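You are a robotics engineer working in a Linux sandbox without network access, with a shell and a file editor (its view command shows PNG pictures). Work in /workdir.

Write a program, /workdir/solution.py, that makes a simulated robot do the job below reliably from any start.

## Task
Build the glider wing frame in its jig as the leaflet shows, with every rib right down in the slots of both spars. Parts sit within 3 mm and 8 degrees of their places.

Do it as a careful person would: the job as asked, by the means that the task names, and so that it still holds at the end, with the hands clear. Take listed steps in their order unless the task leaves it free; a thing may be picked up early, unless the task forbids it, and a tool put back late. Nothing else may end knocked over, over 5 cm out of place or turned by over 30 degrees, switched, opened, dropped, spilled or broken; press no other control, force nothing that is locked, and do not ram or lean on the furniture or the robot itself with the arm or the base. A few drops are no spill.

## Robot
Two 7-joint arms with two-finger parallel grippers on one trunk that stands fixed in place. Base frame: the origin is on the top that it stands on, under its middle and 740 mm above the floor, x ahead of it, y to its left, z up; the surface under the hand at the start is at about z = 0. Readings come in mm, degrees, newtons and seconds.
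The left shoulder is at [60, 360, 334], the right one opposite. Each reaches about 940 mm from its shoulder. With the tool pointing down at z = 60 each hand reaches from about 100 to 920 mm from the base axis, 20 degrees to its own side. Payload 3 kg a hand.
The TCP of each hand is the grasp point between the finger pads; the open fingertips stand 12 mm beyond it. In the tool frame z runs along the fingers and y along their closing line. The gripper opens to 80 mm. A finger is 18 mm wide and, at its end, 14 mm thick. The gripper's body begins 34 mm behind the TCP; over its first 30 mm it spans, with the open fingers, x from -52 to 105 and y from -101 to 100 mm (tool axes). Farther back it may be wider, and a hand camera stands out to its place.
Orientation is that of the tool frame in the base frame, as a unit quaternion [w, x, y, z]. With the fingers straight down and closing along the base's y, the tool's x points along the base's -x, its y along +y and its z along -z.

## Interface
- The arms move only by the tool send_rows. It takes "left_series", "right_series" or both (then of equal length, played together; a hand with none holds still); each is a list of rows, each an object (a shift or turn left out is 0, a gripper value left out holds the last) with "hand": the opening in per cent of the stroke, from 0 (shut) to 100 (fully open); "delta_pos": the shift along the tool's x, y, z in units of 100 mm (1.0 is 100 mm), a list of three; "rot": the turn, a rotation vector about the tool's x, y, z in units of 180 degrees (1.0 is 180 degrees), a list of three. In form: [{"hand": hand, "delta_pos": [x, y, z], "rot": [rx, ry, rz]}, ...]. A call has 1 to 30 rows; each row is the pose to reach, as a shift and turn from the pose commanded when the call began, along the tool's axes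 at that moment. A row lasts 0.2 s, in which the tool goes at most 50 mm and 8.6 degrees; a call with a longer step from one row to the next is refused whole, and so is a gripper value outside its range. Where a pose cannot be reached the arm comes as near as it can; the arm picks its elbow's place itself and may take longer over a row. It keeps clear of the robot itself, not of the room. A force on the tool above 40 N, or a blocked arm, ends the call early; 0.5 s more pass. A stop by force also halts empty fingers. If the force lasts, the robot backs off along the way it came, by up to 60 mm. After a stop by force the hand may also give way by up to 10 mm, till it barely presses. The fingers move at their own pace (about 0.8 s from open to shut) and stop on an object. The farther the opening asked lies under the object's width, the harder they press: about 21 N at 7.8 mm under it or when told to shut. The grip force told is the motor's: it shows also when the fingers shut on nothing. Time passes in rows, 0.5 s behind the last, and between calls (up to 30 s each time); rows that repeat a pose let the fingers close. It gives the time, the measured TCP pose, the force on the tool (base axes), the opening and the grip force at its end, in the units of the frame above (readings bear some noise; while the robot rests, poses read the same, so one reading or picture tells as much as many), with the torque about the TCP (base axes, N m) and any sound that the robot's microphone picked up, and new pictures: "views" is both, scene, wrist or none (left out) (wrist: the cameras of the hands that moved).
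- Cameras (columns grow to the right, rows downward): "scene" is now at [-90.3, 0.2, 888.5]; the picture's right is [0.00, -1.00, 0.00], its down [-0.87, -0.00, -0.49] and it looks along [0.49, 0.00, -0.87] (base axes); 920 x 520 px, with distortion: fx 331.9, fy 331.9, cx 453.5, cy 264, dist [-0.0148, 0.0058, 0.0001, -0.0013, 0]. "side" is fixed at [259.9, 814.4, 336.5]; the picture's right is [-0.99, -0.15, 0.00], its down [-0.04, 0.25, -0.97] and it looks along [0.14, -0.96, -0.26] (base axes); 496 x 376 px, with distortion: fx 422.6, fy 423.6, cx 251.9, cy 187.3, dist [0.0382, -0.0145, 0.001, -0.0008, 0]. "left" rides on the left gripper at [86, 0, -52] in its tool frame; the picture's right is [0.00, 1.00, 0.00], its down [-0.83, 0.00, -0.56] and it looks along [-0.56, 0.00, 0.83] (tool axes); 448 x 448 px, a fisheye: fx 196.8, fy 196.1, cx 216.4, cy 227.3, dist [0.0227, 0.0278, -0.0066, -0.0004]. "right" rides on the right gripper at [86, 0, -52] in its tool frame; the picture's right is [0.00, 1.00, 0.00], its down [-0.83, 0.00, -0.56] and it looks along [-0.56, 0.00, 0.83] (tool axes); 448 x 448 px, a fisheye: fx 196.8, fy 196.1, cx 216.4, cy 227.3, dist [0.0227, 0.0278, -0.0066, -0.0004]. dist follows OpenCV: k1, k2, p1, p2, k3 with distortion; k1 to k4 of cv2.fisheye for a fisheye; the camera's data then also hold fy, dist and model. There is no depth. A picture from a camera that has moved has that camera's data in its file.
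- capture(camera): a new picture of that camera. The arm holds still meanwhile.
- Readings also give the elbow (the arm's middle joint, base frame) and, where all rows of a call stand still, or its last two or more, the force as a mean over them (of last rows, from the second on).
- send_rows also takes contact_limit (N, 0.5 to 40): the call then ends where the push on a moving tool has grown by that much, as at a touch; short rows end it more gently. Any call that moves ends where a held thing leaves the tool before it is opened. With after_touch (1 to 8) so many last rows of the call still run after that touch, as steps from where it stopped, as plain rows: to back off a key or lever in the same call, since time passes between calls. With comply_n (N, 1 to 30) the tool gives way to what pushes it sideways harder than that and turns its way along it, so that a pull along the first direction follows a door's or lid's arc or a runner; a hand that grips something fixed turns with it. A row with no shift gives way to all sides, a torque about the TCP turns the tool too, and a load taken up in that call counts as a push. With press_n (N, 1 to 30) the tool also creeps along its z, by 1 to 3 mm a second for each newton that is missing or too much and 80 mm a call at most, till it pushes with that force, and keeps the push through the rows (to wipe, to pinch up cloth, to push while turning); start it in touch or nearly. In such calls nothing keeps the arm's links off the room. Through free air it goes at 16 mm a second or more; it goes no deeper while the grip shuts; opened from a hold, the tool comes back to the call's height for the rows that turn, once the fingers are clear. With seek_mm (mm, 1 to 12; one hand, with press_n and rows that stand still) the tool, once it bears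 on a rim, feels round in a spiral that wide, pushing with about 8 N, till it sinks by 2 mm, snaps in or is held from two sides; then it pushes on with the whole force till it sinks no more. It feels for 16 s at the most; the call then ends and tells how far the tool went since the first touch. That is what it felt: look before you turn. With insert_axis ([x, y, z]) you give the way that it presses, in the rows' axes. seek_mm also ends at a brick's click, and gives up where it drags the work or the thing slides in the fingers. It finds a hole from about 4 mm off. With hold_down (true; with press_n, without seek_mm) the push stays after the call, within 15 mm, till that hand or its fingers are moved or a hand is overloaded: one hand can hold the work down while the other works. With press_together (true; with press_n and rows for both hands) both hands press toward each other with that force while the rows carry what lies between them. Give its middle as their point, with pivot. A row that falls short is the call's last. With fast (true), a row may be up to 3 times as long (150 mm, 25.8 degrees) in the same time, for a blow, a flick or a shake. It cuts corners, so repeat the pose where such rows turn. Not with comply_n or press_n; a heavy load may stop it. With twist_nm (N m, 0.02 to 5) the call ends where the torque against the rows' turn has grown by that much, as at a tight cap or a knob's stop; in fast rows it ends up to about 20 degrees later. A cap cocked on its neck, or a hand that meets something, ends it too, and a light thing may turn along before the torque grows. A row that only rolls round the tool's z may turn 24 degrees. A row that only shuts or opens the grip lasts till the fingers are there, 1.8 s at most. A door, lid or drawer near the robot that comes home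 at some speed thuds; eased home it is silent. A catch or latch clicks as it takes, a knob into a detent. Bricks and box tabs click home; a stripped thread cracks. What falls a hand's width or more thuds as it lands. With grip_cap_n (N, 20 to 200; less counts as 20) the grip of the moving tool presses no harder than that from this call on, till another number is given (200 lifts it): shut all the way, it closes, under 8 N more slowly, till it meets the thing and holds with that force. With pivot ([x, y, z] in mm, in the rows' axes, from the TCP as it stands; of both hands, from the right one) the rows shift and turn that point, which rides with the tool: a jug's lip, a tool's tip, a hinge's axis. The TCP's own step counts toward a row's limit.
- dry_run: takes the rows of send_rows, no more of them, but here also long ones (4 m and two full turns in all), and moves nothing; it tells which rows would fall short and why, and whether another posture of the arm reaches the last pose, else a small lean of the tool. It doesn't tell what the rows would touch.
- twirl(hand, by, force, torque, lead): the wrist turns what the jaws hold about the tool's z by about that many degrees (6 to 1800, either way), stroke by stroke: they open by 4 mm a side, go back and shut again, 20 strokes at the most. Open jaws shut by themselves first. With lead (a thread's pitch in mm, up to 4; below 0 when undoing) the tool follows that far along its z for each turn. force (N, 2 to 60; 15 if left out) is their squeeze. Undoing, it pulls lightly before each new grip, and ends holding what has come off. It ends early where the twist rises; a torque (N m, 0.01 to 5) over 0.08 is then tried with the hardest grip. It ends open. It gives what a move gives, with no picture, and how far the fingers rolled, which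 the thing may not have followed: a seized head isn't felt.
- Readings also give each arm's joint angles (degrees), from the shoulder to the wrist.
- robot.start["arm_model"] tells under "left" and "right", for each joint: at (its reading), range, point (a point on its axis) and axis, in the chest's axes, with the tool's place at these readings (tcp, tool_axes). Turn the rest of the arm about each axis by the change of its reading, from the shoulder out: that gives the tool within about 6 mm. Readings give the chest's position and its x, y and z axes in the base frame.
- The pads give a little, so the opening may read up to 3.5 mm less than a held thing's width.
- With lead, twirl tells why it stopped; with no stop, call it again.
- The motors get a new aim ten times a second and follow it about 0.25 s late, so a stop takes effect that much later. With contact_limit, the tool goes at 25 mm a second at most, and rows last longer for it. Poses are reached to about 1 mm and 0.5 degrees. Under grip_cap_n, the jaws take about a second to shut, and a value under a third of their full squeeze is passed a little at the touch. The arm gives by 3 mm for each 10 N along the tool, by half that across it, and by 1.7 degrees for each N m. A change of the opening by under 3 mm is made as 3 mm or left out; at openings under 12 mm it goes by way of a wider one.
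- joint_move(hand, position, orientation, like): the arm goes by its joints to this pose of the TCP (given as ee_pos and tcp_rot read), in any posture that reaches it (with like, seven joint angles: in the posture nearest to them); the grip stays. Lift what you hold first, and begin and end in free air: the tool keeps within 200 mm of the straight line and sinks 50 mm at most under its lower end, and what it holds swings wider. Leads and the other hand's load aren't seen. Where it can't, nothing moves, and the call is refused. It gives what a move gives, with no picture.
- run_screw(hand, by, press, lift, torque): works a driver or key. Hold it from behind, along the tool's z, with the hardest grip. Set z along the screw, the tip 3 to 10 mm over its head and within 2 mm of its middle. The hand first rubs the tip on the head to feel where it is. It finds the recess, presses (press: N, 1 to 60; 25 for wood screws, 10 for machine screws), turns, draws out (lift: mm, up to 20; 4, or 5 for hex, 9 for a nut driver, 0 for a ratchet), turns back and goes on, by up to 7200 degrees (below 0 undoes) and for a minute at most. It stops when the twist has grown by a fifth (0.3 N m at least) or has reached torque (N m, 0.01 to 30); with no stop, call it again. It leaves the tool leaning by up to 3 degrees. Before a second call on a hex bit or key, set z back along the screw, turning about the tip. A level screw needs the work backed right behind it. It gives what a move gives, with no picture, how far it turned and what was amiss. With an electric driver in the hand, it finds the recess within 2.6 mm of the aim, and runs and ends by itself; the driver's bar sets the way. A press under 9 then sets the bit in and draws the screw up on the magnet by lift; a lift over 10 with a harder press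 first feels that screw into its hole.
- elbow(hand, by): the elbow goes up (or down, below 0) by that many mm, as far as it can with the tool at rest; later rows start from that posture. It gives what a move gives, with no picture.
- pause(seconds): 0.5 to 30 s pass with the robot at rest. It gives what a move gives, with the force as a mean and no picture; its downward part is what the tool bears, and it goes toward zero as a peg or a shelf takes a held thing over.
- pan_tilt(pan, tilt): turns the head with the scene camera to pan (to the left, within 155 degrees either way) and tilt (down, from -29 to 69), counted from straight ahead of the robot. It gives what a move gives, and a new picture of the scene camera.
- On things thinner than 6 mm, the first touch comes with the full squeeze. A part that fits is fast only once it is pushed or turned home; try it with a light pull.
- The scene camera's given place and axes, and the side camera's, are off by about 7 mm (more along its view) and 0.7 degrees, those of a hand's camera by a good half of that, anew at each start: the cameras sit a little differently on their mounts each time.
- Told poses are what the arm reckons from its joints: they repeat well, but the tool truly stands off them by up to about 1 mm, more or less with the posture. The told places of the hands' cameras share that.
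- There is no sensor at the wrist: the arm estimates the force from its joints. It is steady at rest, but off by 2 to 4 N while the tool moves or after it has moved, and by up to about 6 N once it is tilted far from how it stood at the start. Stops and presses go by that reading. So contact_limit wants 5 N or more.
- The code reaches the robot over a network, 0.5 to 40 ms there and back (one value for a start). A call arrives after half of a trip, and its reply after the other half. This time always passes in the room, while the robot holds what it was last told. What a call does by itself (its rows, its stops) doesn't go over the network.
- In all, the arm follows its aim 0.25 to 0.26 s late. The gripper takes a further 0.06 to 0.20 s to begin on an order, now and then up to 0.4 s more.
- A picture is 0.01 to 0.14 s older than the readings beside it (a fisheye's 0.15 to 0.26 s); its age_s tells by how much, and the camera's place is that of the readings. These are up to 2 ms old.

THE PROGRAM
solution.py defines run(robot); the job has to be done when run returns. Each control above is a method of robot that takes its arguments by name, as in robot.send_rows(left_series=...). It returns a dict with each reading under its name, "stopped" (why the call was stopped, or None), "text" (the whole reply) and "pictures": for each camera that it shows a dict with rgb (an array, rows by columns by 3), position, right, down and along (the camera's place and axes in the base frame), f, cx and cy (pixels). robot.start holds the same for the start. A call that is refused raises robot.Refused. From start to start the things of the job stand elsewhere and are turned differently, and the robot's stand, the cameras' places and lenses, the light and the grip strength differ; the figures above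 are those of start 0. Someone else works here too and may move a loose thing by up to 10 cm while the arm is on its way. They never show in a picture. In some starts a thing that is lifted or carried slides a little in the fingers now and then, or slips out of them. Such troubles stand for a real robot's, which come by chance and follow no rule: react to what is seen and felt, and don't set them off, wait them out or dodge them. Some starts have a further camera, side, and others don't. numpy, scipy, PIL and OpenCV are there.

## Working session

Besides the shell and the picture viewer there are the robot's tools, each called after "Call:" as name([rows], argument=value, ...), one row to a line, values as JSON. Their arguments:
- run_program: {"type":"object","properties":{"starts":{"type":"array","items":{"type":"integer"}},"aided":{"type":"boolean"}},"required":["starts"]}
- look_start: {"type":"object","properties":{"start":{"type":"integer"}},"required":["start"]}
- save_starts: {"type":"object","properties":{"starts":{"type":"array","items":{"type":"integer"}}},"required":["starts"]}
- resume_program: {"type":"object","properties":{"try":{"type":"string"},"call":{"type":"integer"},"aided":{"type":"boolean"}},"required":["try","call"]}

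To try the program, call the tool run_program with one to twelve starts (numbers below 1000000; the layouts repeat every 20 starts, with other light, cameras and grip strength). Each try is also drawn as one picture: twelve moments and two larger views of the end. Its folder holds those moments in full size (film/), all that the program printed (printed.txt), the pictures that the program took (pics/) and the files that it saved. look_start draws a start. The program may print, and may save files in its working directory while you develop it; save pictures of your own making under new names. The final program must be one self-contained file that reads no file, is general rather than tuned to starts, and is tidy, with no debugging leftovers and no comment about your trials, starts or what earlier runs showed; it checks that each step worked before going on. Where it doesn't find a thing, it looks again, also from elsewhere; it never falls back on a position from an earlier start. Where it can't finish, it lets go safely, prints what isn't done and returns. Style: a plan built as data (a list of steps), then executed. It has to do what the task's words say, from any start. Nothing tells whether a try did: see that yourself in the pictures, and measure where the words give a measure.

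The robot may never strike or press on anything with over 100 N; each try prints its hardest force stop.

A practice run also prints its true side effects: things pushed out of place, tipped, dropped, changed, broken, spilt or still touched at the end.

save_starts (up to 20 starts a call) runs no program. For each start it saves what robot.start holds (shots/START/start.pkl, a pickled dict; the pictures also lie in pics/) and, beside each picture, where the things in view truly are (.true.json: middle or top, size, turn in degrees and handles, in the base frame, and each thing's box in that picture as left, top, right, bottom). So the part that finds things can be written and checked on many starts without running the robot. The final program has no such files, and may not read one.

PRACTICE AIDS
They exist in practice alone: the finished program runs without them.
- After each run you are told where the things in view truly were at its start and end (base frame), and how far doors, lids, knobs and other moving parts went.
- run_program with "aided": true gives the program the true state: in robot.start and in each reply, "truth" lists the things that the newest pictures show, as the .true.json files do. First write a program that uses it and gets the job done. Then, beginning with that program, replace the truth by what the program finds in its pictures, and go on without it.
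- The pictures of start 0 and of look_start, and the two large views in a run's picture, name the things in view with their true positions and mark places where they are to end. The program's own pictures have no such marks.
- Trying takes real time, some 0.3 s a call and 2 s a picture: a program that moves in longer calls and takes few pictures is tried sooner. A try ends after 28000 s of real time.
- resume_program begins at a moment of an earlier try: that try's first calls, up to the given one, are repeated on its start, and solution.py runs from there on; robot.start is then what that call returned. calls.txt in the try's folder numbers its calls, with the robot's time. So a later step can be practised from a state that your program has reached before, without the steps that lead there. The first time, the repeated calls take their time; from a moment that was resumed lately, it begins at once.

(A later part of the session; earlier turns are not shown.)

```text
    above rel [ 32.  -0. -14.] -90.0 3 gap 5.7
   push 18.8/-0 17.7/4 16.2/7 15.0/10 13.4/13 10.2/15 9.0/19 8.7/21 (8.7) (8.7) (8.7) 8.6/22 (8.5) (8.4) (8.3) 8.2/23 (7.4) (7.3) (7.3) 7.2/23 6.2/22
   push 8.8/1 6.5/2 2.7/3
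   push 4.1/-2 3.5/3 0.9/7 0.4/13 0.4/18 0.1/24
   push 2.5/2 0.8/6 0.6/9 0.6/16 0.5/23
rib 345 [286.0, -205.0, 23.0] -90.0 2 [9.0, 36.0]
    rib -300 gripped rel [ 32.  -0. -16.] -90.0 0 gap 5.7
    lifted rel [ 31.  -0. -16.] -90.0 0 gap 5.7
    above rel [ 33.  -0. -15.] -90.0 3 gap 5.7
   push 18.2/0 16.7/4 15.3/7 11.8/9 8.8/7 4.3/4
   push 8.9/1 7.4/4 6.4/8 3.8/6 3.0/8
   !! moved rib -300 380.2 wing rib [288.0, -205.0, 30.0] -90.0 -> [287.0, -205.0, 23.0] -90.0 2
   push 4.7/1 4.3/7 2.1/10 0.3/12 0.3/20
   push 2.4/1 0.7/4 0.8/10 0.7/18 0.6/24
rib -300 [287.0, 94.0, 23.0] -90.0 0 [9.0, 36.0]
    carbon tube gripped rel [ -0.   0. -11.] -90.0 0 gap 7.0
    lifted rel [ -0.   0. -12.] -90.0 0 gap 7.0
    above rel [  0.  -0. -11.] -90.0 0 gap 7.0
   push 10.2/-0 6.6/-1 4.1/-2 1.4/-1 1.2/5 0.6/12
carbon tube [277.0, -56.0, 32.0] -90.0 0
saddle near leaflet

start 7: the program ran to its end; ended at 432 s after 358 calls; force stops 2, the hardest at 40 N; side effects: none; picture: runs/027_start7/film.png
truly, at the start (base frame, mm): main spar middle [521.0, -55.0, 20.0], turned -90.0 degrees; rear spar middle [485.0, -55.0, 17.0], turned -90.0 degrees; wing rib middle [367.0, 290.0, 22.0], turned -90.0 degrees; wing rib middle [375.0, 245.0, 24.0], turned -90.0 degrees; wing rib middle [371.0, 200.0, 23.0], turned -90.0 degrees; wing rib middle [371.0, -310.0, 23.0], turned -90.0 degrees; wing rib middle [367.0, -355.0, 22.0], turned -90.0 degrees; wing rib middle [375.0, -400.0, 24.0], turned -90.0 degrees; carbon tube middle [449.0, -55.0, 14.0], turned -90.0 degrees; servo saddle middle [548.0, -330.0, 20.0], turned 124.0 degrees; balsa carton middle [500.0, 420.0, 30.0], turned 0.0 degrees; leaflet middle [639.0, -59.0, 133.0], turned -89.0 degrees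; film carton middle [500.0, -530.0, 30.0], turned -180.0 degrees
truly, at the end (base frame, mm): main spar middle [256.0, -55.0, 19.0], turned -90.0 degrees; rear spar middle [317.0, -55.0, 16.0], turned -90.0 degrees; wing rib middle [287.0, -205.0, 23.0], turned -90.0 degrees; wing rib middle [295.0, -85.0, 25.0], turned -90.0 degrees; wing rib middle [291.0, -145.0, 24.0], turned -90.0 degrees; wing rib middle [291.0, 35.0, 24.0], turned -90.0 degrees; wing rib middle [287.0, 95.0, 23.0], turned -90.0 degrees; wing rib middle [295.0, -25.0, 25.0], turned -90.0 degrees; carbon tube middle [277.0, -55.0, 33.0], turned -90.0 degrees; servo saddle middle [548.0, -330.0, 20.0], turned 124.0 degrees; film carton middle [500.0, -530.0, 30.0], turned -180.0 degrees; balsa carton middle [500.0, 420.0, 30.0], turned 0.0 degrees; leaflet middle [639.0, -59.0, 133.0], turned -89.0 degrees; clip-in motor middle [524.0, 666.0, 35.0], turned -90.0 degrees
13 0.6/20 0.6/27
rib 300 [295.0, -84.0, 25.0] -90.0 1 [9.0, 40.0]
    rib -345 gripped rel [ 41.   0. -14.] -90.0 1 gap 5.6
    lifted rel [ 40.  -0. -14.] -90.0 1 gap 5.6
    above rel [ 40.   0. -12.] -90.0 3 gap 5.6
   push 17.8/2 16.6/6 14.5/8 12.1/8 9.8/10 6.3/11 5.2/11
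   push 9.0/2 6.4/0 3.5/2 2.8/2
   push 4.8/-1 2.6/3 0.2/8 0.0/18 -0.1/28
   ## rib -345 stopped in row 2 (right hand): the force on the tool passed its limit at 40 N (the readings are from after the stop); the commanded pose is now the measured one []
   push 2.2/1 0.1/2 0.1/9 -0.1/20
rib -345 [295.0, -25.0, 25.0] -90.0 1 [9.0, 40.0]
    rib 255 gripped rel [ 36.  -0. -15.] -90.0 0 gap 5.6
    lifted rel [ 36.  -0. -16.] -90.0 0 gap 5.6
    above rel [ 37.   0. -13.] -90.0 3 gap 5.6
   push 19.1/1 17.5/4 16.0/7 13.6/10 10.3/9 9.1/15 4.3/10
   push 9.6/3 8.7/8 6.0/8 3.3/9 3.1/11
   push 4.4/1 2.2/5 1.3/9 1.1/16 1.2/24
   push 3.1/4 2.9/11 0.9/13 0.8/21
rib 255 [291.0, -145.0, 24.0] -90.0 2 [9.0, 39.0]
    rib -255 gripped rel [ 36.   1. -15.] -90.0 0 gap 5.6
    lifted rel [ 36.   1. -15.] -90.0 0 gap 5.6
    above rel [ 36.   1. -13.] -90.0 3 gap 5.6
   push 19.1/6 18.7/8 13.6/7 10.7/9 9.3/14 9.2/23 (9.2) (9.1) (9.1) 9.1/22 (9.1) (9.1) (9.1) 9.1/27 (3.3)
   push 9.1/2 6.2/2 5.0/8 1.7/5
   push 4.6/2 2.0/4 1.2/9 0.1/15 0.1/23
   push 2.1/1 0.7/7 0.3/16 0.2/26
rib -255 [291.0, 34.0, 24.0] -90.0 1 [9.0, 38.0]
    rib 345 gripped rel [ 31.   0. -13.] -90.0 0 gap 5.6
    lifted rel [ 31.   0. -14.] -90.0 0 gap 5.6
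    above rel [ 31.   0. -12.] -90.0 3 gap 5.6
   push 18.2/1 17.2/7 16.1/11 15.1/14 12.4/15 9.9/14 9.8/20 (9.7) (6.4) 6.4/15 6.4/17 (6.3) (6.3) (6.3) 6.3/22 (6.3) (6.2) (6.2)
   push 8.9/2 6.8/4 4.3/4 2.6/3
   push 3.8/1 1.3/3 1.0/8 0.9/14 0.9/21
   push 2.7/2 2.3/8 2.0/14 0.9/17 0.9/24
rib 345 [287.0, -204.0, 23.0] -90.0 1 [9.0, 37.0]
    rib -300 gripped rel [ 32.   0. -16.] -90.0 0 gap 5.5
    lifted rel [ 32.   0. -17.] -90.0 0 gap 5.5
    above rel [ 33.   1. -14.] -90.0 3 gap 5.5
   push 18.3/2 16.6/6 14.5/10 11.7/11 9.0/9 8.8/15 8.6/22 (8.1) (7.9) (4.1)
   push 9.2/1 6.9/4 5.1/9 2.0/6
   push 4.6/1 2.2/4 1.3/11 0.1/16 0.1/23
   push 2.6/2 0.6/4 0.5/12 0.4/19 0.4/26
rib -300 [287.0, 95.0, 23.0] -90.0 0 [9.0, 36.0]
    carbon tube gripped rel [ -0.   0. -10.] -90.0 0 gap 6.9
    lifted rel [ -0.  -0. -10.] -90.0 0 gap 6.9
    above rel [  0.  -0. -10.] -90.0 0 gap 6.9
   push 9.9/1 7.2/1 3.8/2 0.9/1 0.0/7 -0.3/14
carbon tube [277.0, -55.0, 33.0] -90.0 0
saddle near leaflet

start 8: the program ran to its end; ended at 439 s after 348 calls; force stops 0; side effects: none; picture: runs/027_start8/film.png
truly, at the start (base frame, mm): main spar middle [521.0, -105.0, 20.0], turned -90.0 degrees; rear spar middle [485.0, -105.0, 17.0], turned -90.0 degrees; wing rib middle [367.0, 240.0, 22.0], turned -90.0 degrees; wing rib middle [375.0, 195.0, 24.0], turned -90.0 degrees; wing rib middle [371.0, 150.0, 23.0], turned -90.0 degrees; wing rib middle [371.0, -360.0, 23.0], turned -90.0 degrees; wing rib middle [367.0, -405.0, 22.0], turned -90.0 degrees; wing rib middle [375.0, -450.0, 24.0], turned -90.0 degrees; carbon tube middle [449.0, -105.0, 14.0], turned -90.0 degrees; servo saddle middle [624.0, -374.0, 20.0], turned -41.0 degrees; leaflet middle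 [637.0, -94.0, 133.0], turned -91.0 degrees; balsa carton middle [500.0, 370.0, 30.0], turned 0.0 degrees; film carton middle [500.0, -580.0, 30.0], turned -180.0 degrees
truly, at the end (base frame, mm): main spar middle [255.0, -105.0, 19.0], turned -90.0 degrees; rear spar middle [317.0, -106.0, 16.0], turned -90.0 degrees; wing rib middle [287.0, -256.0, 30.0], turned -90.0 degrees; wing rib middle [295.0, -135.0, 25.0], turned -90.0 degrees; wing rib middle [291.0, -196.0, 24.0], turned -90.0 degrees; wing rib middle [291.0, -15.0, 24.0], turned -90.0 degrees; wing rib middle [287.0, 45.0, 23.0], turned -90.0 degrees; wing rib middle [295.0, -76.0, 25.0], turned -90.0 degrees; carbon tube middle [277.0, -106.0, 36.0], turned -90.0 degrees; servo saddle middle [624.0, -374.0, 20.0], turned -41.0 degrees; film carton middle [500.0, -580.0, 30.0], turned -180.0 degrees; balsa carton middle [500.0, 370.0, 30.0], turned 0.0 degrees; leaflet middle [637.0, -94.0, 133.0], turned -91.0 degrees; clip-in motor middle [524.0, 616.0, 35.0], turned -90.0 degrees
p 5.6
    above rel [ 41.  -0. -12.] -90.0 3 gap 5.6
   push 18.7/3 18.6/9 15.1/10 12.5/10 9.0/8 8.9/16 (8.9) (6.4) 3.1/3
   push 8.8/0 6.3/0 3.4/0 2.7/1
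   push 4.4/3 2.5/6 0.3/8 0.2/14 0.2/22
   push 2.4/0 0.4/4 0.3/11 0.3/18 0.3/25
rib 300 [295.0, -134.0, 25.0] -90.0 1 [9.0, 40.0]
    rib -345 gripped rel [ 40.   0. -14.] -90.0 1 gap 5.6
    lifted rel [ 40.   1. -14.] -90.0 1 gap 5.6
    above rel [ 41.   0. -12.] -90.0 3 gap 5.6
   push 17.8/0 15.1/5 14.2/6 11.2/9 8.2/9 3.2/5
   push 9.2/2 6.3/4 4.9/9 3.2/11 0.9/9
   push 4.3/1 1.2/1 0.2/10 0.1/17 0.1/27
   push 1.9/3 0.6/6 0.4/13 0.4/23
rib -345 [295.0, -76.0, 25.0] -90.0 1 [9.0, 40.0]
    rib 255 gripped rel [ 36.   0. -15.] -90.0 0 gap 5.6
    lifted rel [ 36.  -0. -15.] -90.0 0 gap 5.6
    above rel [ 36.   0. -12.] -90.0 4 gap 5.6
   push 18.6/2 16.4/5 14.7/7 12.9/9 9.8/9 6.4/9 5.3/9
   push 9.8/1 6.2/1 4.5/3 3.5/5 3.4/7 2.8/8
   push 4.2/2 1.5/4 1.1/8 1.0/15 0.8/18 0.1/25
   push 2.1/2 0.5/4 0.3/11 0.3/17 0.3/24
rib 255 [291.0, -195.0, 24.0] -90.0 1 [9.0, 38.0]
    rib -255 gripped rel [ 36.  -0. -15.] -90.0 1 gap 5.6
    lifted rel [ 37.   0. -16.] -90.0 0 gap 5.6
    above rel [ 37.   0. -13.] -90.0 4 gap 5.6
   push 17.9/4 16.9/7 15.3/9 13.3/12 10.0/12 6.3/12 5.1/11
   push 9.6/4 6.2/3 3.9/5 1.8/5
   push 4.5/2 1.8/3 0.6/13 0.3/12 0.0/24
   push 2.7/2 0.8/2 0.5/10 0.4/19 0.4/27
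rib -255 [291.0, -15.0, 24.0] -90.0 2 [9.0, 38.0]
    rib 345 gripped rel [ 32.   0. -16.] -90.0 1 gap 5.6
    lifted rel [ 32.  -0. -16.] -90.0 1 gap 5.6
    above rel [ 32.   0. -14.] -90.0 3 gap 5.6
   push 17.8/0 16.8/7 15.7/10 14.2/12 13.3/15 (13.0) (12.8) (12.8) 10.5/14 9.4/18 8.6/21 (8.6) (8.6) (8.6) 8.5/23 (8.5) (8.5) (8.4) 8.4/26
   push 8.4/-0 6.3/1 5.6/7 5.5/11 5.4/16 5.3/23
   push 8.9/12 8.9/18 8.7/24
   push 5.4/7 5.3/13 5.2/19 5.2/24
rib 345 [287.0, -255.0, 29.0] -89.0 5 [9.0, 49.0]
    rib -300 gripped rel [ 32.   0. -16.] -90.0 1 gap 5.6
    lifted rel [ 32.   0. -17.] -90.0 1 gap 5.6
    above rel [ 33.   0. -14.] -90.0 4 gap 5.6
   push 17.9/3 16.6/7 15.7/10 13.9/12 11.5/13 8.6/12 5.5/14
   push 9.2/1 6.2/2 3.6/5 2.6/6
   push 4.4/0 2.9/6 0.4/2 0.2/13 0.1/22
   push 2.1/1 0.9/6 0.7/13 0.7/18 0.7/27
rib -300 [287.0, 45.0, 23.0] -90.0 1 [9.0, 36.0]
    carbon tube gripped rel [ -0.   0. -11.] -90.0 0 gap 6.6
    lifted rel [  0.  -0. -11.] -90.0 0 gap 6.6
    above rel [ -1.   0. -11.] -90.0 0 gap 6.6
   push 10.0/2 8.4/5 7.1/9 4.1/8 4.0/15
carbon tube [277.0, -106.0, 36.0] -90.0 2
saddle near leaflet

start 9: the program ran to its end; ended at 424 s after 349 calls; force stops 0; side effects: none; picture: runs/027_start9/film.png
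truly, at the start (base frame, mm): main spar middle [521.0, -55.0, 20.0], turned -90.0 degrees; rear spar middle [485.0, -55.0, 17.0], turned -90.0 degrees; wing rib middle [367.0, 290.0, 22.0], turned -90.0 degrees; wing rib middle [375.0, 245.0, 24.0], turned -90.0 degrees; wing rib middle [371.0, 200.0, 23.0], turned -90.0 degrees; wing rib middle [371.0, -310.0, 23.0], turned -90.0 degrees; wing rib middle [367.0, -355.0, 22.0], turned -90.0 degrees; wing rib middle [375.0, -400.0, 24.0], turned -90.0 degrees; carbon tube middle [449.0, -55.0, 14.0], turned -90.0 degrees; servo saddle middle [610.0, -389.0, 20.0], turned -179.0 degrees; leaflet middle [647.0, -55.0, 133.0], turned -90.0 degrees; film carton middle [500.0, -530.0, 30.0], turned -180.0 degrees; balsa carton middle [500.0, 420.0, 30.0], turned 0.0 degrees
truly, at the end (base frame, mm): main spar middle [256.0, -55.0, 19.0], turned -90.0 degrees; rear spar middle [317.0, -55.0, 16.0], turned -90.0 degrees; wing rib middle [287.0, -206.0, 23.0], turned -90.0 degrees; wing rib middle [295.0, -86.0, 25.0], turned -90.0 degrees; wing rib middle [291.0, -146.0, 24.0], turned -90.0 degrees; wing rib middle [291.0, 35.0, 24.0], turned -90.0 degrees; wing rib middle [287.0, 94.0, 23.0], turned -90.0 degrees; wing rib middle [295.0, -25.0, 25.0], turned -90.0 degrees; carbon tube middle [277.0, -56.0, 32.0], turned -90.0 degrees; servo saddle middle [610.0, -389.0, 20.0], turned -179.0 degrees; film carton middle [500.0, -530.0, 30.0], turned -180.0 degrees; balsa carton middle [500.0, 420.0, 30.0], turned 0.0 degrees; leaflet middle [647.0, -55.0, 133.0], turned -90.0 degrees; clip-in motor middle [524.0, 666.0, 35.0], turned -90.0 degrees
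0.0 0 gap 5.8
    above rel [ 41.   0. -12.] -90.0 3 gap 5.8
   push 18.1/-0 16.8/4 14.7/6 12.6/8 9.8/8 9.6/15 (9.6) (6.5) 5.2/8
   push 9.3/0 6.1/0 4.0/1 3.5/5 3.5/4 3.2/7 2.0/7
   push 4.6/0 1.5/0 0.7/5 0.5/12 0.4/20 0.1/27
   push 2.5/-0 0.7/2 0.4/10 0.4/17 0.4/25
rib 300 [295.0, -85.0, 25.0] -90.0 1 [9.0, 40.0]
    rib -345 gripped rel [ 40.   0. -13.] -90.0 0 gap 5.8
    lifted rel [ 40.   0. -14.] -90.0 0 gap 5.8
    above rel [ 40.   0. -11.] -90.0 3 gap 5.8
   push 18.6/2 18.5/9 15.5/10 13.1/11 9.9/9 9.6/18 (9.5) (4.7)
   push 9.3/-0 6.9/1 3.3/-0 2.7/0
   push 4.8/0 3.1/5 2.1/10 0.6/15 0.5/24
   push 2.7/-0 0.9/6 0.8/12 0.8/20 0.8/29
rib -345 [295.0, -25.0, 25.0] -90.0 0 [9.0, 40.0]
    rib 255 gripped rel [ 36.   0. -15.] -90.0 0 gap 5.6
    lifted rel [ 36.   0. -15.] -90.0 0 gap 5.6
    above rel [ 38.   0. -14.] -90.0 3 gap 5.6
   push 17.9/0 16.3/4 14.6/6 11.9/6 9.6/8 9.2/13 3.4/7
   push 9.5/1 6.2/1 3.1/1
   push 4.5/0 2.2/3 0.6/5 0.6/12 0.4/19 0.4/26
   push 2.6/1 0.7/3 0.7/11 0.6/16 0.5/24
rib 255 [291.0, -144.0, 24.0] -90.0 0 [9.0, 38.0]
    rib -255 gripped rel [ 36.  -0. -16.] -90.0 1 gap 5.6
    lifted rel [ 37.   0. -16.] -90.0 1 gap 5.6
    above rel [ 38.  -0. -14.] -90.0 3 gap 5.6
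   push 17.9/0 17.0/5 15.2/8 13.1/11 9.9/10 7.0/9 5.9/10
   push 9.9/2 7.1/2 3.9/3 3.6/7 3.5/9 3.6/11 3.3/14 2.1/14
   push 4.0/0 1.5/-1 1.1/6 0.9/15 0.8/23
   push 2.6/-0 2.2/7 1.9/11 0.9/16 0.9/24
rib -255 [291.0, 35.0, 24.0] -90.0 3 [9.0, 39.0]
    rib 345 gripped rel [ 32.  -0. -16.] -90.0 1 gap 5.4
    lifted rel [ 32.  -0. -16.] -90.0 1 gap 5.4
    above rel [ 34.  -0. -15.] -90.0 4 gap 5.4
   push 18.7/0 15.7/2 14.4/4 11.9/7 11.3/11 9.0/15 8.8/20 (8.6) (8.5) (2.9)
   push 8.6/1 6.1/1 3.2/1
   push 4.0/1 2.1/4 1.1/7 0.5/12 0.5/19 0.5/25
   push 2.3/0 0.9/3 1.0/14 0.7/16 0.7/22
rib 345 [287.0, -204.0, 23.0] -90.0 1 [9.0, 36.0]
    rib -300 gripped rel [ 32.  -0. -16.] -90.0 1 gap 5.4
    lifted rel [ 32.   0. -17.] -90.0 1 gap 5.4
    above rel [ 32.   0. -15.] -90.0 4 gap 5.4
   push 18.2/1 16.8/5 15.4/9 13.5/12 11.3/14 6.0/8
   push 9.4/2 7.2/2 4.8/4 3.9/6 3.0/7
   push 3.9/0 2.9/5 2.5/13 1.0/16 0.5/23
   push 1.6/0 1.6/7 1.2/13 1.2/20 1.1/28
rib -300 [287.0, 95.0, 23.0] -90.0 1 [9.0, 36.0]
    carbon tube gripped rel [  0.  -0. -11.] -90.0 0 gap 6.7
    lifted rel [  0.   0. -11.] -90.0 0 gap 6.7
    above rel [  1.  -0. -11.] -90.0 0 gap 6.7
   push 10.5/1 7.2/1 3.8/1 1.5/1 0.5/5 0.3/12
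carbon tube [277.0, -56.0, 32.0] -90.0 0
saddle near leaflet

start 10: the program ran to its end; ended at 433 s after 343 calls; force stops 3, the hardest at 41 N; side effects: none; picture: runs/027_start10/film.png
truly, at the start (base frame, mm): main spar middle [521.0, -55.0, 20.0], turned -90.0 degrees; rear spar middle [485.0, -55.0, 17.0], turned -90.0 degrees; wing rib middle [367.0, 290.0, 22.0], turned -90.0 degrees; wing rib middle [375.0, 245.0, 24.0], turned -90.0 degrees; wing rib middle [371.0, 200.0, 23.0], turned -90.0 degrees; wing rib middle [371.0, -310.0, 23.0], turned -90.0 degrees; wing rib middle [367.0, -355.0, 22.0], turned -90.0 degrees; wing rib middle [375.0, -400.0, 24.0], turned -90.0 degrees; carbon tube middle [449.0, -55.0, 14.0], turned -90.0 degrees; servo saddle middle [674.0, -317.0, 20.0], turned 159.0 degrees; leaflet middle [641.0, -30.0, 133.0], turned -90.0 degrees; balsa carton middle [500.0, 420.0, 30.0], turned 0.0 degrees; film carton middle [500.0, -530.0, 30.0], turned 180.0 degrees
truly, at the end (base frame, mm): main spar middle [255.0, -55.0, 19.0], turned -90.0 degrees; rear spar middle [317.0, -56.0, 16.0], turned -90.0 degrees; wing rib middle [287.0, -205.0, 23.0], turned -90.0 degrees; wing rib middle [295.0, -86.0, 25.0], turned -90.0 degrees; wing rib middle [291.0, -146.0, 24.0], turned -90.0 degrees; wing rib middle [291.0, 35.0, 24.0], turned -90.0 degrees; wing rib middle [287.0, 94.0, 23.0], turned -91.0 degrees; wing rib middle [295.0, -26.0, 25.0], turned -90.0 degrees; carbon tube middle [277.0, -56.0, 32.0], turned -90.0 degrees; servo saddle middle [674.0, -317.0, 20.0], turned 159.0 degrees; film carton middle [500.0, -530.0, 30.0], turned 180.0 degrees; balsa carton middle [500.0, 420.0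, 30.0], turned 0.0 degrees; leaflet middle [641.0, -30.0, 133.0], turned -90.0 degrees; clip-in motor middle [525.0, 666.0, 35.0], turned -90.0 degrees
e stop); the commanded pose is now the measured one []
rib -345 [295.0, -25.0, 25.0] -90.0 1 [9.0, 40.0]
    rib 255 gripped rel [ 36.   0. -15.] -90.0 0 gap 5.8
    lifted rel [ 36.   0. -15.] -90.0 0 gap 5.8
    above rel [ 37.   0. -14.] -90.0 3 gap 5.8
   push 18.3/1 17.9/6 15.4/8 14.5/12 11.6/14 9.8/14 9.3/22 (9.2) (9.0) (8.9) 8.8/22 (5.4)
   push 9.2/0 6.6/0 3.5/2 2.9/4
   push 4.9/1 3.0/6 1.2/13 1.1/14 1.0/22
   push 2.8/3 2.6/10 2.4/14 0.6/18 0.5/24
rib 255 [291.0, -145.0, 24.0] -90.0 2 [9.0, 39.0]
    rib -255 gripped rel [ 36.  -0. -15.] -90.0 0 gap 5.8
    lifted rel [ 36.  -0. -15.] -90.0 0 gap 5.8
    above rel [ 37.  -0. -13.] -90.0 3 gap 5.8
   push 17.8/2 17.0/5 15.0/10 12.8/12 10.0/12 6.8/13 5.9/12
   push 9.2/1 6.7/1 4.2/3 3.1/4
   ## rib -255 stopped in row 4 (right hand): the force on the tool passed its limit at 41 N (the readings are from after the stop); the commanded pose is now the measured one []
   push 4.1/1 2.1/4 0.9/9 0.8/18 0.5/-1 -3.9/18
   !! moved rib -255 271.2 main spar [255.0, -55.0, 19.0] -90.0 -> [255.0, -55.0, 27.0] -90.0 4
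   !! moved rib -255 271.2 wing rib [295.0, -25.0, 25.0] -90.0 -> [295.0, -25.0, 34.0] -90.0 3
   !! moved rib -255 272.2 main spar [255.0, -55.0, 27.0] -90.0 -> [255.0, -55.0, 19.0] -90.0 2
   !! moved rib -255 272.2 wing rib [295.0, -25.0, 34.0] -90.0 -> [295.0, -25.0, 25.0] -90.0 0
   push 2.9/-0 1.4/5 1.2/12 1.1/21
rib -255 [291.0, 35.0, 24.0] -90.0 1 [9.0, 38.0]
    rib 345 gripped rel [ 32.  -1. -16.] -90.0 0 gap 5.8
    lifted rel [ 32.  -0. -16.] -90.0 0 gap 5.8
    above rel [ 33.   0. -15.] -90.0 3 gap 5.8
   push 18.2/1 17.2/4 16.1/8 14.5/10 12.0/13 9.9/13 8.8/19 3.6/11
   push 9.4/-0 5.9/1 4.3/2 2.7/4
   push 4.8/1 3.4/4 1.9/9 1.3/14 0.3/18 0.2/25
   push 1.7/1 0.8/4 0.8/11 0.7/17 0.6/24
rib 345 [287.0, -205.0, 23.0] -90.0 0 [9.0, 36.0]
    rib -300 gripped rel [ 31.   0. -15.] -90.0 1 gap 5.8
    lifted rel [ 32.   0. -16.] -90.0 0 gap 5.8
    above rel [ 32.  -0. -14.] -90.0 3 gap 5.8
   push 19.0/-0 17.7/4 16.2/7 14.4/10 12.8/13 9.5/13 8.3/17 5.3/12
   push 9.5/-0 7.4/1 3.9/1 3.7/3 3.3/4 3.2/7
   push 4.1/0 3.6/8 3.3/11 1.0/14 1.0/22
   push 3.0/-0 1.7/5 1.5/11 1.4/18 1.3/26
rib -300 [287.0, 94.0, 23.0] -91.0 1 [9.0, 36.0]
    carbon tube gripped rel [  0.  -1. -11.] -90.0 0 gap 7.0
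    lifted rel [  0.  -0. -10.] -90.0 0 gap 7.0
    above rel [  0.  -1. -10.] -90.0 0 gap 7.0
   push 10.5/1 7.5/1 4.5/2 2.0/2 0.0/4 -0.1/12
carbon tube [277.0, -56.0, 32.0] -90.0 0
saddle near leaflet

start 11: the program ran to its end; ended at 420 s after 339 calls; force stops 0; side effects: none; picture: runs/027_start11/film.png
truly, at the start (base frame, mm): main spar middle [521.0, -55.0, 20.0], turned -90.0 degrees; rear spar middle [485.0, -55.0, 17.0], turned -90.0 degrees; wing rib middle [367.0, 290.0, 22.0], turned -90.0 degrees; wing rib middle [375.0, 245.0, 24.0], turned -90.0 degrees; wing rib middle [371.0, 200.0, 23.0], turned -90.0 degrees; wing rib middle [371.0, -310.0, 23.0], turned -90.0 degrees; wing rib middle [367.0, -355.0, 22.0], turned -90.0 degrees; wing rib middle [375.0, -400.0, 24.0], turned -90.0 degrees; carbon tube middle [441.0, -55.0, 14.0], turned -94.0 degrees; servo saddle middle [626.0, -336.0, 20.0], turned -71.0 degrees; leaflet middle [651.0, -62.0, 133.0], turned -90.0 degrees; balsa carton middle [500.0, 420.0, 30.0], turned 0.0 degrees; film carton middle [500.0, -530.0, 30.0], turned -180.0 degrees
truly, at the end (base frame, mm): main spar middle [255.0, -55.0, 19.0], turned -90.0 degrees; rear spar middle [317.0, -55.0, 16.0], turned -90.0 degrees; wing rib middle [287.0, -205.0, 24.0], turned -90.0 degrees; wing rib middle [295.0, -85.0, 26.0], turned -90.0 degrees; wing rib middle [291.0, -145.0, 25.0], turned -90.0 degrees; wing rib middle [291.0, 35.0, 24.0], turned -90.0 degrees; wing rib middle [287.0, 95.0, 25.0], turned -90.0 degrees; wing rib middle [295.0, -25.0, 27.0], turned -90.0 degrees; carbon tube middle [277.0, -55.0, 34.0], turned -90.0 degrees; servo saddle middle [626.0, -336.0, 20.0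], turned -71.0 degrees; film carton middle [500.0, -530.0, 30.0], turned -180.0 degrees; balsa carton middle [500.0, 420.0, 30.0], turned 0.0 degrees; leaflet middle [651.0, -62.0, 133.0], turned -90.0 degrees; clip-in motor middle [524.0, 666.0, 35.0], turned -90.0 degrees
   0. -12.] -90.0 3 gap 5.7
   push 18.8/2 17.5/6 15.0/6 11.2/6 9.9/8 4.6/6
   push 9.1/2 6.2/3 3.6/2 3.2/4 2.9/6
   push 3.9/2 2.4/6 0.8/14 0.8/24
   push 2.2/1 0.7/7 0.6/13 0.6/23
rib 300 [295.0, -85.0, 25.0] -90.0 0 [9.0, 40.0]
    rib -345 gripped rel [ 40.  -0. -14.] -90.0 0 gap 5.7
    lifted rel [ 41.  -0. -15.] -90.0 0 gap 5.7
    above rel [ 41.   0. -12.] -90.0 3 gap 5.7
   push 18.9/2 17.6/6 14.3/6 11.8/7 8.1/2 5.7/5
   push 9.6/0 6.5/-0 3.9/0 2.6/2
   push 3.7/1 3.1/5 0.4/7 0.3/16 0.2/25
   push 2.0/2 0.2/3 0.1/12 0.1/20 0.1/28
rib -345 [295.0, -25.0, 25.0] -91.0 0 [9.0, 40.0]
    rib 255 gripped rel [ 35.   0. -15.] -90.0 0 gap 5.7
    lifted rel [ 36.   0. -16.] -90.0 1 gap 5.7
    above rel [ 37.   0. -13.] -90.0 3 gap 5.7
   push 18.5/4 18.2/8 15.3/8 12.8/9 10.2/8 9.3/15 (8.9) (6.1)
   push 9.8/1 6.2/1 3.3/1 2.9/2
   push 4.2/1 2.5/4 0.8/8 0.5/12 0.5/20 0.3/26
   push 2.6/1 0.9/6 0.9/10 0.8/18 0.7/25
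rib 255 [291.0, -144.0, 24.0] -90.0 0 [9.0, 38.0]
    rib -255 gripped rel [ 36.  -0. -15.] -90.0 0 gap 5.7
    lifted rel [ 36.  -0. -15.] -90.0 0 gap 5.7
    above rel [ 37.   0. -14.] -90.0 3 gap 5.7
   push 18.5/1 17.1/7 15.9/10 13.7/13 11.3/14 8.4/14 5.7/14
   push 9.5/-0 6.7/2 4.3/4 3.6/7 3.6/8 3.6/10 3.4/16 3.0/16
   push 4.4/1 1.5/3 1.2/10 1.1/17 1.0/26
   push 3.1/1 2.7/8 2.4/16 0.6/20 0.5/27
rib -255 [291.0, 35.0, 24.0] -90.0 3 [9.0, 39.0]
    rib 345 gripped rel [ 32.   0. -15.] -90.0 0 gap 5.7
    lifted rel [ 32.  -0. -16.] -90.0 0 gap 5.7
    above rel [ 34.  -1. -14.] -90.0 3 gap 5.7
   push 18.5/2 16.3/4 14.1/8 12.1/8 9.8/10 8.2/8 4.3/9
   push 9.4/1 6.7/2 4.9/4 3.1/6
   push 4.3/1 3.2/5 1.1/8 1.0/15 0.8/19 0.7/26
   push 2.3/0 1.2/5 1.0/11 1.0/17 0.9/23
rib 345 [288.0, -205.0, 25.0] -90.0 1 [10.0, 40.0]
    rib -300 gripped rel [ 32.   0. -16.] -90.0 0 gap 5.7
    lifted rel [ 32.   0. -17.] -90.0 0 gap 5.7
    above rel [ 33.   1. -15.] -90.0 3 gap 5.7
   push 18.2/2 16.8/6 15.1/9 13.3/11 10.9/13 5.1/7
   push 10.1/3 8.0/6 7.0/9 6.7/15 3.9/14 3.7/18 3.7/20
   !! moved rib -300 369.0 wing rib [289.0, -204.0, 32.0] -90.0 -> [287.0, -205.0, 26.0] -90.0 1
   push 5.8/5 5.6/10 5.3/17 5.0/24
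   push 6.3/8 3.9/9 3.4/14 2.1/21
rib -300 [287.0, 95.0, 25.0] -91.0 2 [9.0, 40.0]
    carbon tube gripped rel [ -0.  -0. -11.] -94.0 0 gap 7.0
    lifted rel [  0.   0. -11.] -94.0 0 gap 7.0
    above rel [ -0.   0. -11.] -90.0 0 gap 7.0
   push 10.0/0 7.2/-0 5.4/4 1.9/4 1.8/9 1.6/16
carbon tube [277.0, -55.0, 34.0] -90.0 1
saddle near leaflet

start 12: the program ran to its end; ended at 417 s after 344 calls; force stops 0; side effects: none; picture: runs/027_start12/film.png
truly, at the start (base frame, mm): main spar middle [521.0, -55.0, 20.0], turned -90.0 degrees; rear spar middle [485.0, -55.0, 17.0], turned -90.0 degrees; wing rib middle [367.0, 290.0, 22.0], turned -90.0 degrees; wing rib middle [375.0, 245.0, 24.0], turned -90.0 degrees; wing rib middle [371.0, 200.0, 23.0], turned -90.0 degrees; wing rib middle [371.0, -310.0, 23.0], turned -90.0 degrees; wing rib middle [367.0, -355.0, 22.0], turned -90.0 degrees; wing rib middle [375.0, -400.0, 24.0], turned -90.0 degrees; carbon tube middle [432.0, -42.0, 10.0], turned -91.0 degrees; servo saddle middle [617.0, -383.0, 20.0], turned 124.0 degrees; leaflet middle [642.0, -68.0, 133.0], turned -90.0 degrees; balsa carton middle [500.0, 420.0, 30.0], turned 0.0 degrees; film carton middle [500.0, -530.0, 30.0], turned 180.0 degrees
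truly, at the end (base frame, mm): main spar middle [255.0, -56.0, 19.0], turned -90.0 degrees; rear spar middle [317.0, -56.0, 16.0], turned -90.0 degrees; wing rib middle [287.0, -206.0, 23.0], turned -90.0 degrees; wing rib middle [297.0, -86.0, 32.0], turned -90.0 degrees; wing rib middle [291.0, -146.0, 24.0], turned -90.0 degrees; wing rib middle [291.0, 34.0, 24.0], turned -90.0 degrees; wing rib middle [287.0, 94.0, 23.0], turned -90.0 degrees; wing rib middle [295.0, -26.0, 25.0], turned -90.0 degrees; carbon tube middle [278.0, -56.0, 49.0], turned -90.0 degrees; servo saddle middle [617.0, -383.0, 20.0], turned 124.0 degrees; film carton middle [500.0, -530.0, 30.0], turned 180.0 degrees; balsa carton middle [500.0, 420.0, 30.0], turned 0.0 degrees; leaflet middle [642.0, -68.0, 133.0], turned -90.0 degrees; clip-in motor middle [525.0, 666.0, 35.0], turned -90.0 degrees
0 0 gap 5.8
    above rel [ 42.  -0. -12.] -90.0 4 gap 5.8
   push 18.0/2 17.7/8 15.4/9 12.6/8 10.6/11 10.5/18 (10.6) (10.5) (10.5) 10.5/20 (10.5) (10.5) (10.5) 10.5/23 (10.5) (10.5) (10.5) 10.5/26
   push 9.0/3 8.8/10 8.7/18 8.6/25
   push 10.4/16 10.2/24
   push 8.6/17 8.7/24
rib 300 [298.0, -86.0, 32.0] -90.0 3 [12.0, 53.0]
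    rib -345 gripped rel [ 41.  -0. -14.] -90.0 0 gap 5.8
    lifted rel [ 40.  -0. -15.] -90.0 0 gap 5.8
    above rel [ 40.   1. -14.] -90.0 1 gap 5.8
   push 19.6/4 16.3/3 13.5/5 10.7/5 10.3/12 10.2/21 (10.2) (9.4) (9.1) 3.7/7
   push 8.7/-0 5.9/-0 3.3/0 2.3/2
   push 4.6/-0 1.7/3 0.5/7 0.0/15 -0.2/25
   push 2.5/-0 0.8/4 0.7/11 0.7/19 0.6/28
rib -345 [295.0, -26.0, 25.0] -90.0 0 [9.0, 40.0]
    rib 255 gripped rel [ 36.  -0. -15.] -90.0 0 gap 5.8
    lifted rel [ 36.   0. -15.] -90.0 0 gap 5.8
    above rel [ 36.   0. -13.] -90.0 4 gap 5.8
   push 18.3/2 16.8/6 15.2/7 13.3/10 10.7/11 9.8/16 (9.4) (9.0) (9.0) 4.5/12
   push 9.1/1 6.8/3 3.5/2 2.1/3
   push 3.5/2 1.3/3 0.7/8 0.5/13 0.2/18 0.1/26
   push 1.7/1 1.0/6 0.9/12 0.8/19 0.8/26
rib 255 [291.0, -145.0, 24.0] -90.0 1 [9.0, 38.0]
    rib -255 gripped rel [ 36.  -0. -15.] -90.0 0 gap 5.8
    lifted rel [ 37.   1. -16.] -90.0 0 gap 5.8
    above rel [ 37.   0. -14.] -90.0 3 gap 5.8
   push 18.1/0 16.8/3 14.4/5 11.4/5 9.0/7 8.7/14 3.5/8
   push 8.5/-0 6.7/1 3.0/0
   push 4.1/0 2.6/3 0.4/9 0.4/14 0.4/23
   push 2.3/-1 0.7/4 0.6/13 0.6/18 0.5/26
rib -255 [291.0, 35.0, 24.0] -90.0 0 [9.0, 38.0]
    rib 345 gripped rel [ 32.   0. -16.] -90.0 0 gap 5.6
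    lifted rel [ 33.  -0. -16.] -90.0 0 gap 5.6
    above rel [ 34.  -0. -14.] -90.0 3 gap 5.6
   push 18.5/4 18.4/9 16.9/12 13.5/13 11.1/13 9.5/17 8.9/22 (4.5)
   push 9.0/3 6.5/3 4.0/5 3.7/6 3.0/7
   push 3.5/2 2.0/5 1.2/10 1.1/16 1.0/23
   push 3.1/3 2.5/9 1.8/13 1.0/18 0.9/24
rib 345 [287.0, -205.0, 23.0] -90.0 2 [9.0, 37.0]
    rib -300 gripped rel [ 32.   0. -16.] -90.0 0 gap 5.6
    lifted rel [ 31.   0. -18.] -90.0 0 gap 5.6
    above rel [ 32.  -0. -15.] -90.0 3 gap 5.6
   push 18.1/1 16.5/5 15.2/7 12.0/8 9.4/8 8.9/14 8.6/22 (3.7)
   push 8.9/0 6.3/1 4.3/3 3.1/4
   push 4.6/-0 2.9/5 1.3/8 0.6/13 0.1/19 0.0/26
   push 2.5/-0 1.1/4 1.0/12 0.9/20 0.8/25
rib -300 [287.0, 95.0, 23.0] -90.0 0 [9.0, 36.0]
    carbon tube gripped rel [  0.  -0. -11.] -91.0 2 gap 6.9
    lifted rel [ -0.  -0. -10.] -91.0 2 gap 6.9
    above rel [ -0.   0. -11.] -90.0 2 gap 6.9
   push 16.4/18
carbon tube [278.0, -56.0, 49.0] -90.0 15
saddle near leaflet

start 13: the program ran to its end; ended at 423 s after 333 calls; force stops 0; side effects: none; picture: runs/027_start13/film.png
truly, at the start (base frame, mm): main spar middle [521.0, -55.0, 20.0], turned -90.0 degrees; rear spar middle [485.0, -55.0, 17.0], turned -90.0 degrees; wing rib middle [367.0, 290.0, 22.0], turned -90.0 degrees; wing rib middle [375.0, 245.0, 24.0], turned -90.0 degrees; wing rib middle [371.0, 200.0, 23.0], turned -90.0 degrees; wing rib middle [371.0, -310.0, 23.0], turned -90.0 degrees; wing rib middle [367.0, -355.0, 22.0], turned -90.0 degrees; wing rib middle [375.0, -400.0, 24.0], turned -90.0 degrees; carbon tube middle [449.0, -55.0, 14.0], turned -90.0 degrees; servo saddle middle [632.0, -327.0, 20.0], turned 85.0 degrees; leaflet middle [647.0, -55.0, 133.0], turned -90.0 degrees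; balsa carton middle [500.0, 420.0, 30.0], turned 0.0 degrees; film carton middle [500.0, -530.0, 30.0], turned -180.0 degrees
truly, at the end (base frame, mm): main spar middle [256.0, -55.0, 19.0], turned -90.0 degrees; rear spar middle [317.0, -55.0, 16.0], turned -90.0 degrees; wing rib middle [287.0, -205.0, 23.0], turned -90.0 degrees; wing rib middle [295.0, -86.0, 25.0], turned -90.0 degrees; wing rib middle [291.0, -145.0, 24.0], turned -90.0 degrees; wing rib middle [291.0, 35.0, 24.0], turned -90.0 degrees; wing rib middle [287.0, 95.0, 23.0], turned -90.0 degrees; wing rib middle [295.0, -25.0, 25.0], turned -90.0 degrees; carbon tube middle [278.0, -56.0, 32.0], turned -90.0 degrees; servo saddle middle [632.0, -327.0, 20.0], turned 85.0 degrees; film carton middle [500.0, -530.0, 30.0], turned -180.0 degrees; balsa carton middle [500.0, 420.0, 30.0], turned 0.0 degrees; leaflet middle [647.0, -55.0, 133.0], turned -90.0 degrees; clip-in motor middle [524.0, 666.0, 35.0], turned -90.0 degrees
0] -90.0 0
    rib 300 gripped rel [ 40.   0. -14.] -90.0 0 gap 5.8
    lifted rel [ 40.   0. -14.] -90.0 0 gap 5.8
    above rel [ 41.  -0. -12.] -90.0 4 gap 5.8
   push 17.9/1 16.6/5 13.1/5 12.4/12 10.2/12 9.8/18 (9.8) (9.8) (9.7) 9.7/20 (9.7) (6.0)
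   push 9.6/2 6.2/2 4.3/3 2.9/5
   push 4.2/2 2.5/5 0.4/8 0.2/15 0.2/24
   push 2.5/2 0.4/4 0.3/12 0.3/20 0.2/27
rib 300 [295.0, -84.0, 25.0] -90.0 1 [9.0, 40.0]
    rib -345 gripped rel [ 40.  -0. -14.] -90.0 0 gap 5.8
    lifted rel [ 40.   0. -14.] -90.0 0 gap 5.8
    above rel [ 41.   0. -12.] -90.0 4 gap 5.8
   push 18.8/1 16.7/5 13.7/5 10.5/4 6.3/2 5.6/2
   push 9.3/0 6.8/2 3.3/2 2.3/2
   push 4.4/0 1.4/1 0.5/7 0.5/15 0.4/24
   push 2.3/1 0.5/7 0.5/15 0.4/24
rib -345 [295.0, -26.0, 25.0] -90.0 0 [9.0, 40.0]
    rib 255 gripped rel [ 36.  -0. -15.] -90.0 0 gap 5.8
    lifted rel [ 36.   0. -16.] -90.0 0 gap 5.8
    above rel [ 37.   0. -14.] -90.0 3 gap 5.8
   push 18.0/3 16.6/6 14.6/8 12.4/10 9.6/10 6.4/10 5.4/10
   push 9.5/2 6.6/2 3.0/3
   push 4.5/2 3.1/6 1.4/9 0.2/14 0.2/21
   push 1.9/1 1.0/3 0.8/13 0.7/21
rib 255 [291.0, -144.0, 24.0] -90.0 0 [9.0, 38.0]
    rib -255 gripped rel [ 36.  -0. -14.] -90.0 0 gap 5.8
    lifted rel [ 37.   0. -15.] -90.0 0 gap 5.8
    above rel [ 38.  -1. -13.] -90.0 4 gap 5.8
   push 18.1/0 17.7/5 15.6/8 14.0/12 10.9/12 8.0/12 4.9/9
   push 9.6/2 6.6/1 3.3/1 2.9/2
   push 4.1/0 2.8/4 1.5/9 0.2/13 0.0/24
   push 2.4/0 1.0/5 0.8/13 0.7/20
rib -255 [291.0, 34.0, 24.0] -90.0 0 [9.0, 38.0]
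    rib 345 gripped rel [ 32.  -0. -16.] -90.0 0 gap 5.8
    lifted rel [ 32.   0. -16.] -90.0 0 gap 5.8
    above rel [ 33.   0. -14.] -90.0 3 gap 5.8
   push 18.3/0 16.2/3 14.5/6 12.5/8 9.5/8 5.0/7
   push 9.9/4 7.1/5 5.6/8 1.1/6
   push 4.0/3 1.1/4 0.5/8 0.5/14 0.4/21
   push 2.2/2 0.9/7 0.8/12 0.8/17 0.7/22
rib 345 [287.0, -204.0, 23.0] -90.0 0 [9.0, 36.0]
    rib -300 gripped rel [ 32.  -0. -16.] -90.0 0 gap 5.8
    lifted rel [ 32.   0. -16.] -90.0 0 gap 5.8
    above rel [ 32.  -0. -15.] -90.0 3 gap 5.8
   push 18.3/2 17.6/7 16.3/10 14.0/13 12.5/14 9.4/14 6.5/15 5.3/14
   push 9.0/1 7.1/4 3.2/2
   push 4.1/2 3.8/9 3.6/14 1.2/17 0.3/22
   push 2.0/0 1.3/5 1.0/13 1.0/19 0.9/27
rib -300 [287.0, 95.0, 23.0] -90.0 0 [9.0, 36.0]
    carbon tube gripped rel [  0.  -0. -11.] -90.0 0 gap 7.0
    lifted rel [ -0.   0. -10.] -90.0 0 gap 7.0
    above rel [ -0.   0. -11.] -90.0 0 gap 7.0
   push 10.0/2 6.6/3 4.3/2 1.1/3 0.2/8 0.1/15
carbon tube [278.0, -56.0, 32.0] -90.0 0
saddle near leaflet

start 14: the program ran to its end; ended at 442 s after 358 calls; force stops 2, the hardest at 45 N; side effects: none; picture: runs/027_start14/film.png
truly, at the start (base frame, mm): main spar middle [521.0, -105.0, 20.0], turned -90.0 degrees; rear spar middle [485.0, -105.0, 17.0], turned -90.0 degrees; wing rib middle [367.0, 240.0, 22.0], turned -90.0 degrees; wing rib middle [375.0, 195.0, 24.0], turned -90.0 degrees; wing rib middle [371.0, 150.0, 23.0], turned -90.0 degrees; wing rib middle [371.0, -360.0, 23.0], turned -90.0 degrees; wing rib middle [367.0, -405.0, 22.0], turned -90.0 degrees; wing rib middle [375.0, -450.0, 24.0], turned -90.0 degrees; carbon tube middle [449.0, -105.0, 14.0], turned -90.0 degrees; servo saddle middle [611.0, -416.0, 20.0], turned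 -13.0 degrees; leaflet middle [647.0, -105.0, 133.0], turned -90.0 degrees; balsa carton middle [500.0, 370.0, 30.0], turned 0.0 degrees; film carton middle [500.0, -580.0, 30.0], turned -180.0 degrees
truly, at the end (base frame, mm): main spar middle [255.0, -105.0, 19.0], turned -90.0 degrees; rear spar middle [317.0, -105.0, 16.0], turned -90.0 degrees; wing rib middle [287.0, -256.0, 23.0], turned -90.0 degrees; wing rib middle [295.0, -135.0, 25.0], turned -90.0 degrees; wing rib middle [291.0, -196.0, 24.0], turned -90.0 degrees; wing rib middle [291.0, -15.0, 24.0], turned -90.0 degrees; wing rib middle [287.0, 44.0, 23.0], turned -90.0 degrees; wing rib middle [295.0, -75.0, 25.0], turned -90.0 degrees; carbon tube middle [277.0, -107.0, 32.0], turned -90.0 degrees; servo saddle middle [611.0, -416.0, 20.0], turned -13.0 degrees; film carton middle [500.0, -580.0, 30.0], turned -180.0 degrees; balsa carton middle [500.0, 370.0, 30.0], turned 0.0 degrees; leaflet middle [647.0, -105.0, 133.0], turned -90.0 degrees; clip-in motor middle [524.0, 616.0, 35.0], turned -90.0 degrees
90.0 4 gap 5.9
   push 18.0/1 17.9/9 15.7/11 12.2/10 9.6/12 9.5/18 (9.4) (4.7)
   push 9.7/0 7.2/3 4.9/4 4.0/7 3.1/10
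   push 4.5/0 1.5/2 0.4/8 0.2/16 0.1/26
   push 3.2/1 0.8/6 1.0/13 1.0/23
rib -345 [295.0, -76.0, 25.0] -90.0 0 [9.0, 40.0]
    rib 255 gripped rel [ 36.  -0. -16.] -90.0 0 gap 5.6
    lifted rel [ 36.  -0. -16.] -90.0 0 gap 5.6
    above rel [ 37.   0. -16.] -90.0 1 gap 5.6
   push 18.5/2 17.6/5 15.8/8 14.3/11 11.4/11 7.7/10 6.8/12 5.6/12
   push 9.1/-0 6.4/-0 4.6/3 4.1/5 4.0/7 3.9/11 3.2/12
   push 3.9/-1 1.9/2 1.2/7 0.9/12 0.7/18 0.6/26
   push 2.8/1 2.7/6 2.5/12 0.8/15 0.7/22
rib 255 [291.0, -195.0, 24.0] -90.0 1 [9.0, 38.0]
    rib -255 gripped rel [ 36.  -0. -15.] -90.0 0 gap 5.6
    lifted rel [ 36.  -1. -15.] -90.0 0 gap 5.6
    above rel [ 37.  -0. -13.] -90.0 3 gap 5.6
   push 17.7/-0 16.7/6 13.9/7 12.2/10 9.5/13 4.0/7
   push 9.4/1 6.8/0 6.0/6 4.0/10 3.5/10 2.5/10
   push 4.7/-1 1.7/2 1.3/10 1.2/18 1.0/27
   push 2.8/2 2.5/8 0.9/13 0.8/22
rib -255 [291.0, -15.0, 24.0] -90.0 2 [9.0, 38.0]
    rib 345 gripped rel [ 32.  -0. -16.] -90.0 0 gap 5.6
    lifted rel [ 33.  -0. -17.] -90.0 0 gap 5.6
    above rel [ 34.   0. -14.] -90.0 3 gap 5.6
   ## rib 345 stopped in row 2 (left hand): the force on the tool passed its limit at 45 N (the readings are from after the stop); the commanded pose is now the measured one []
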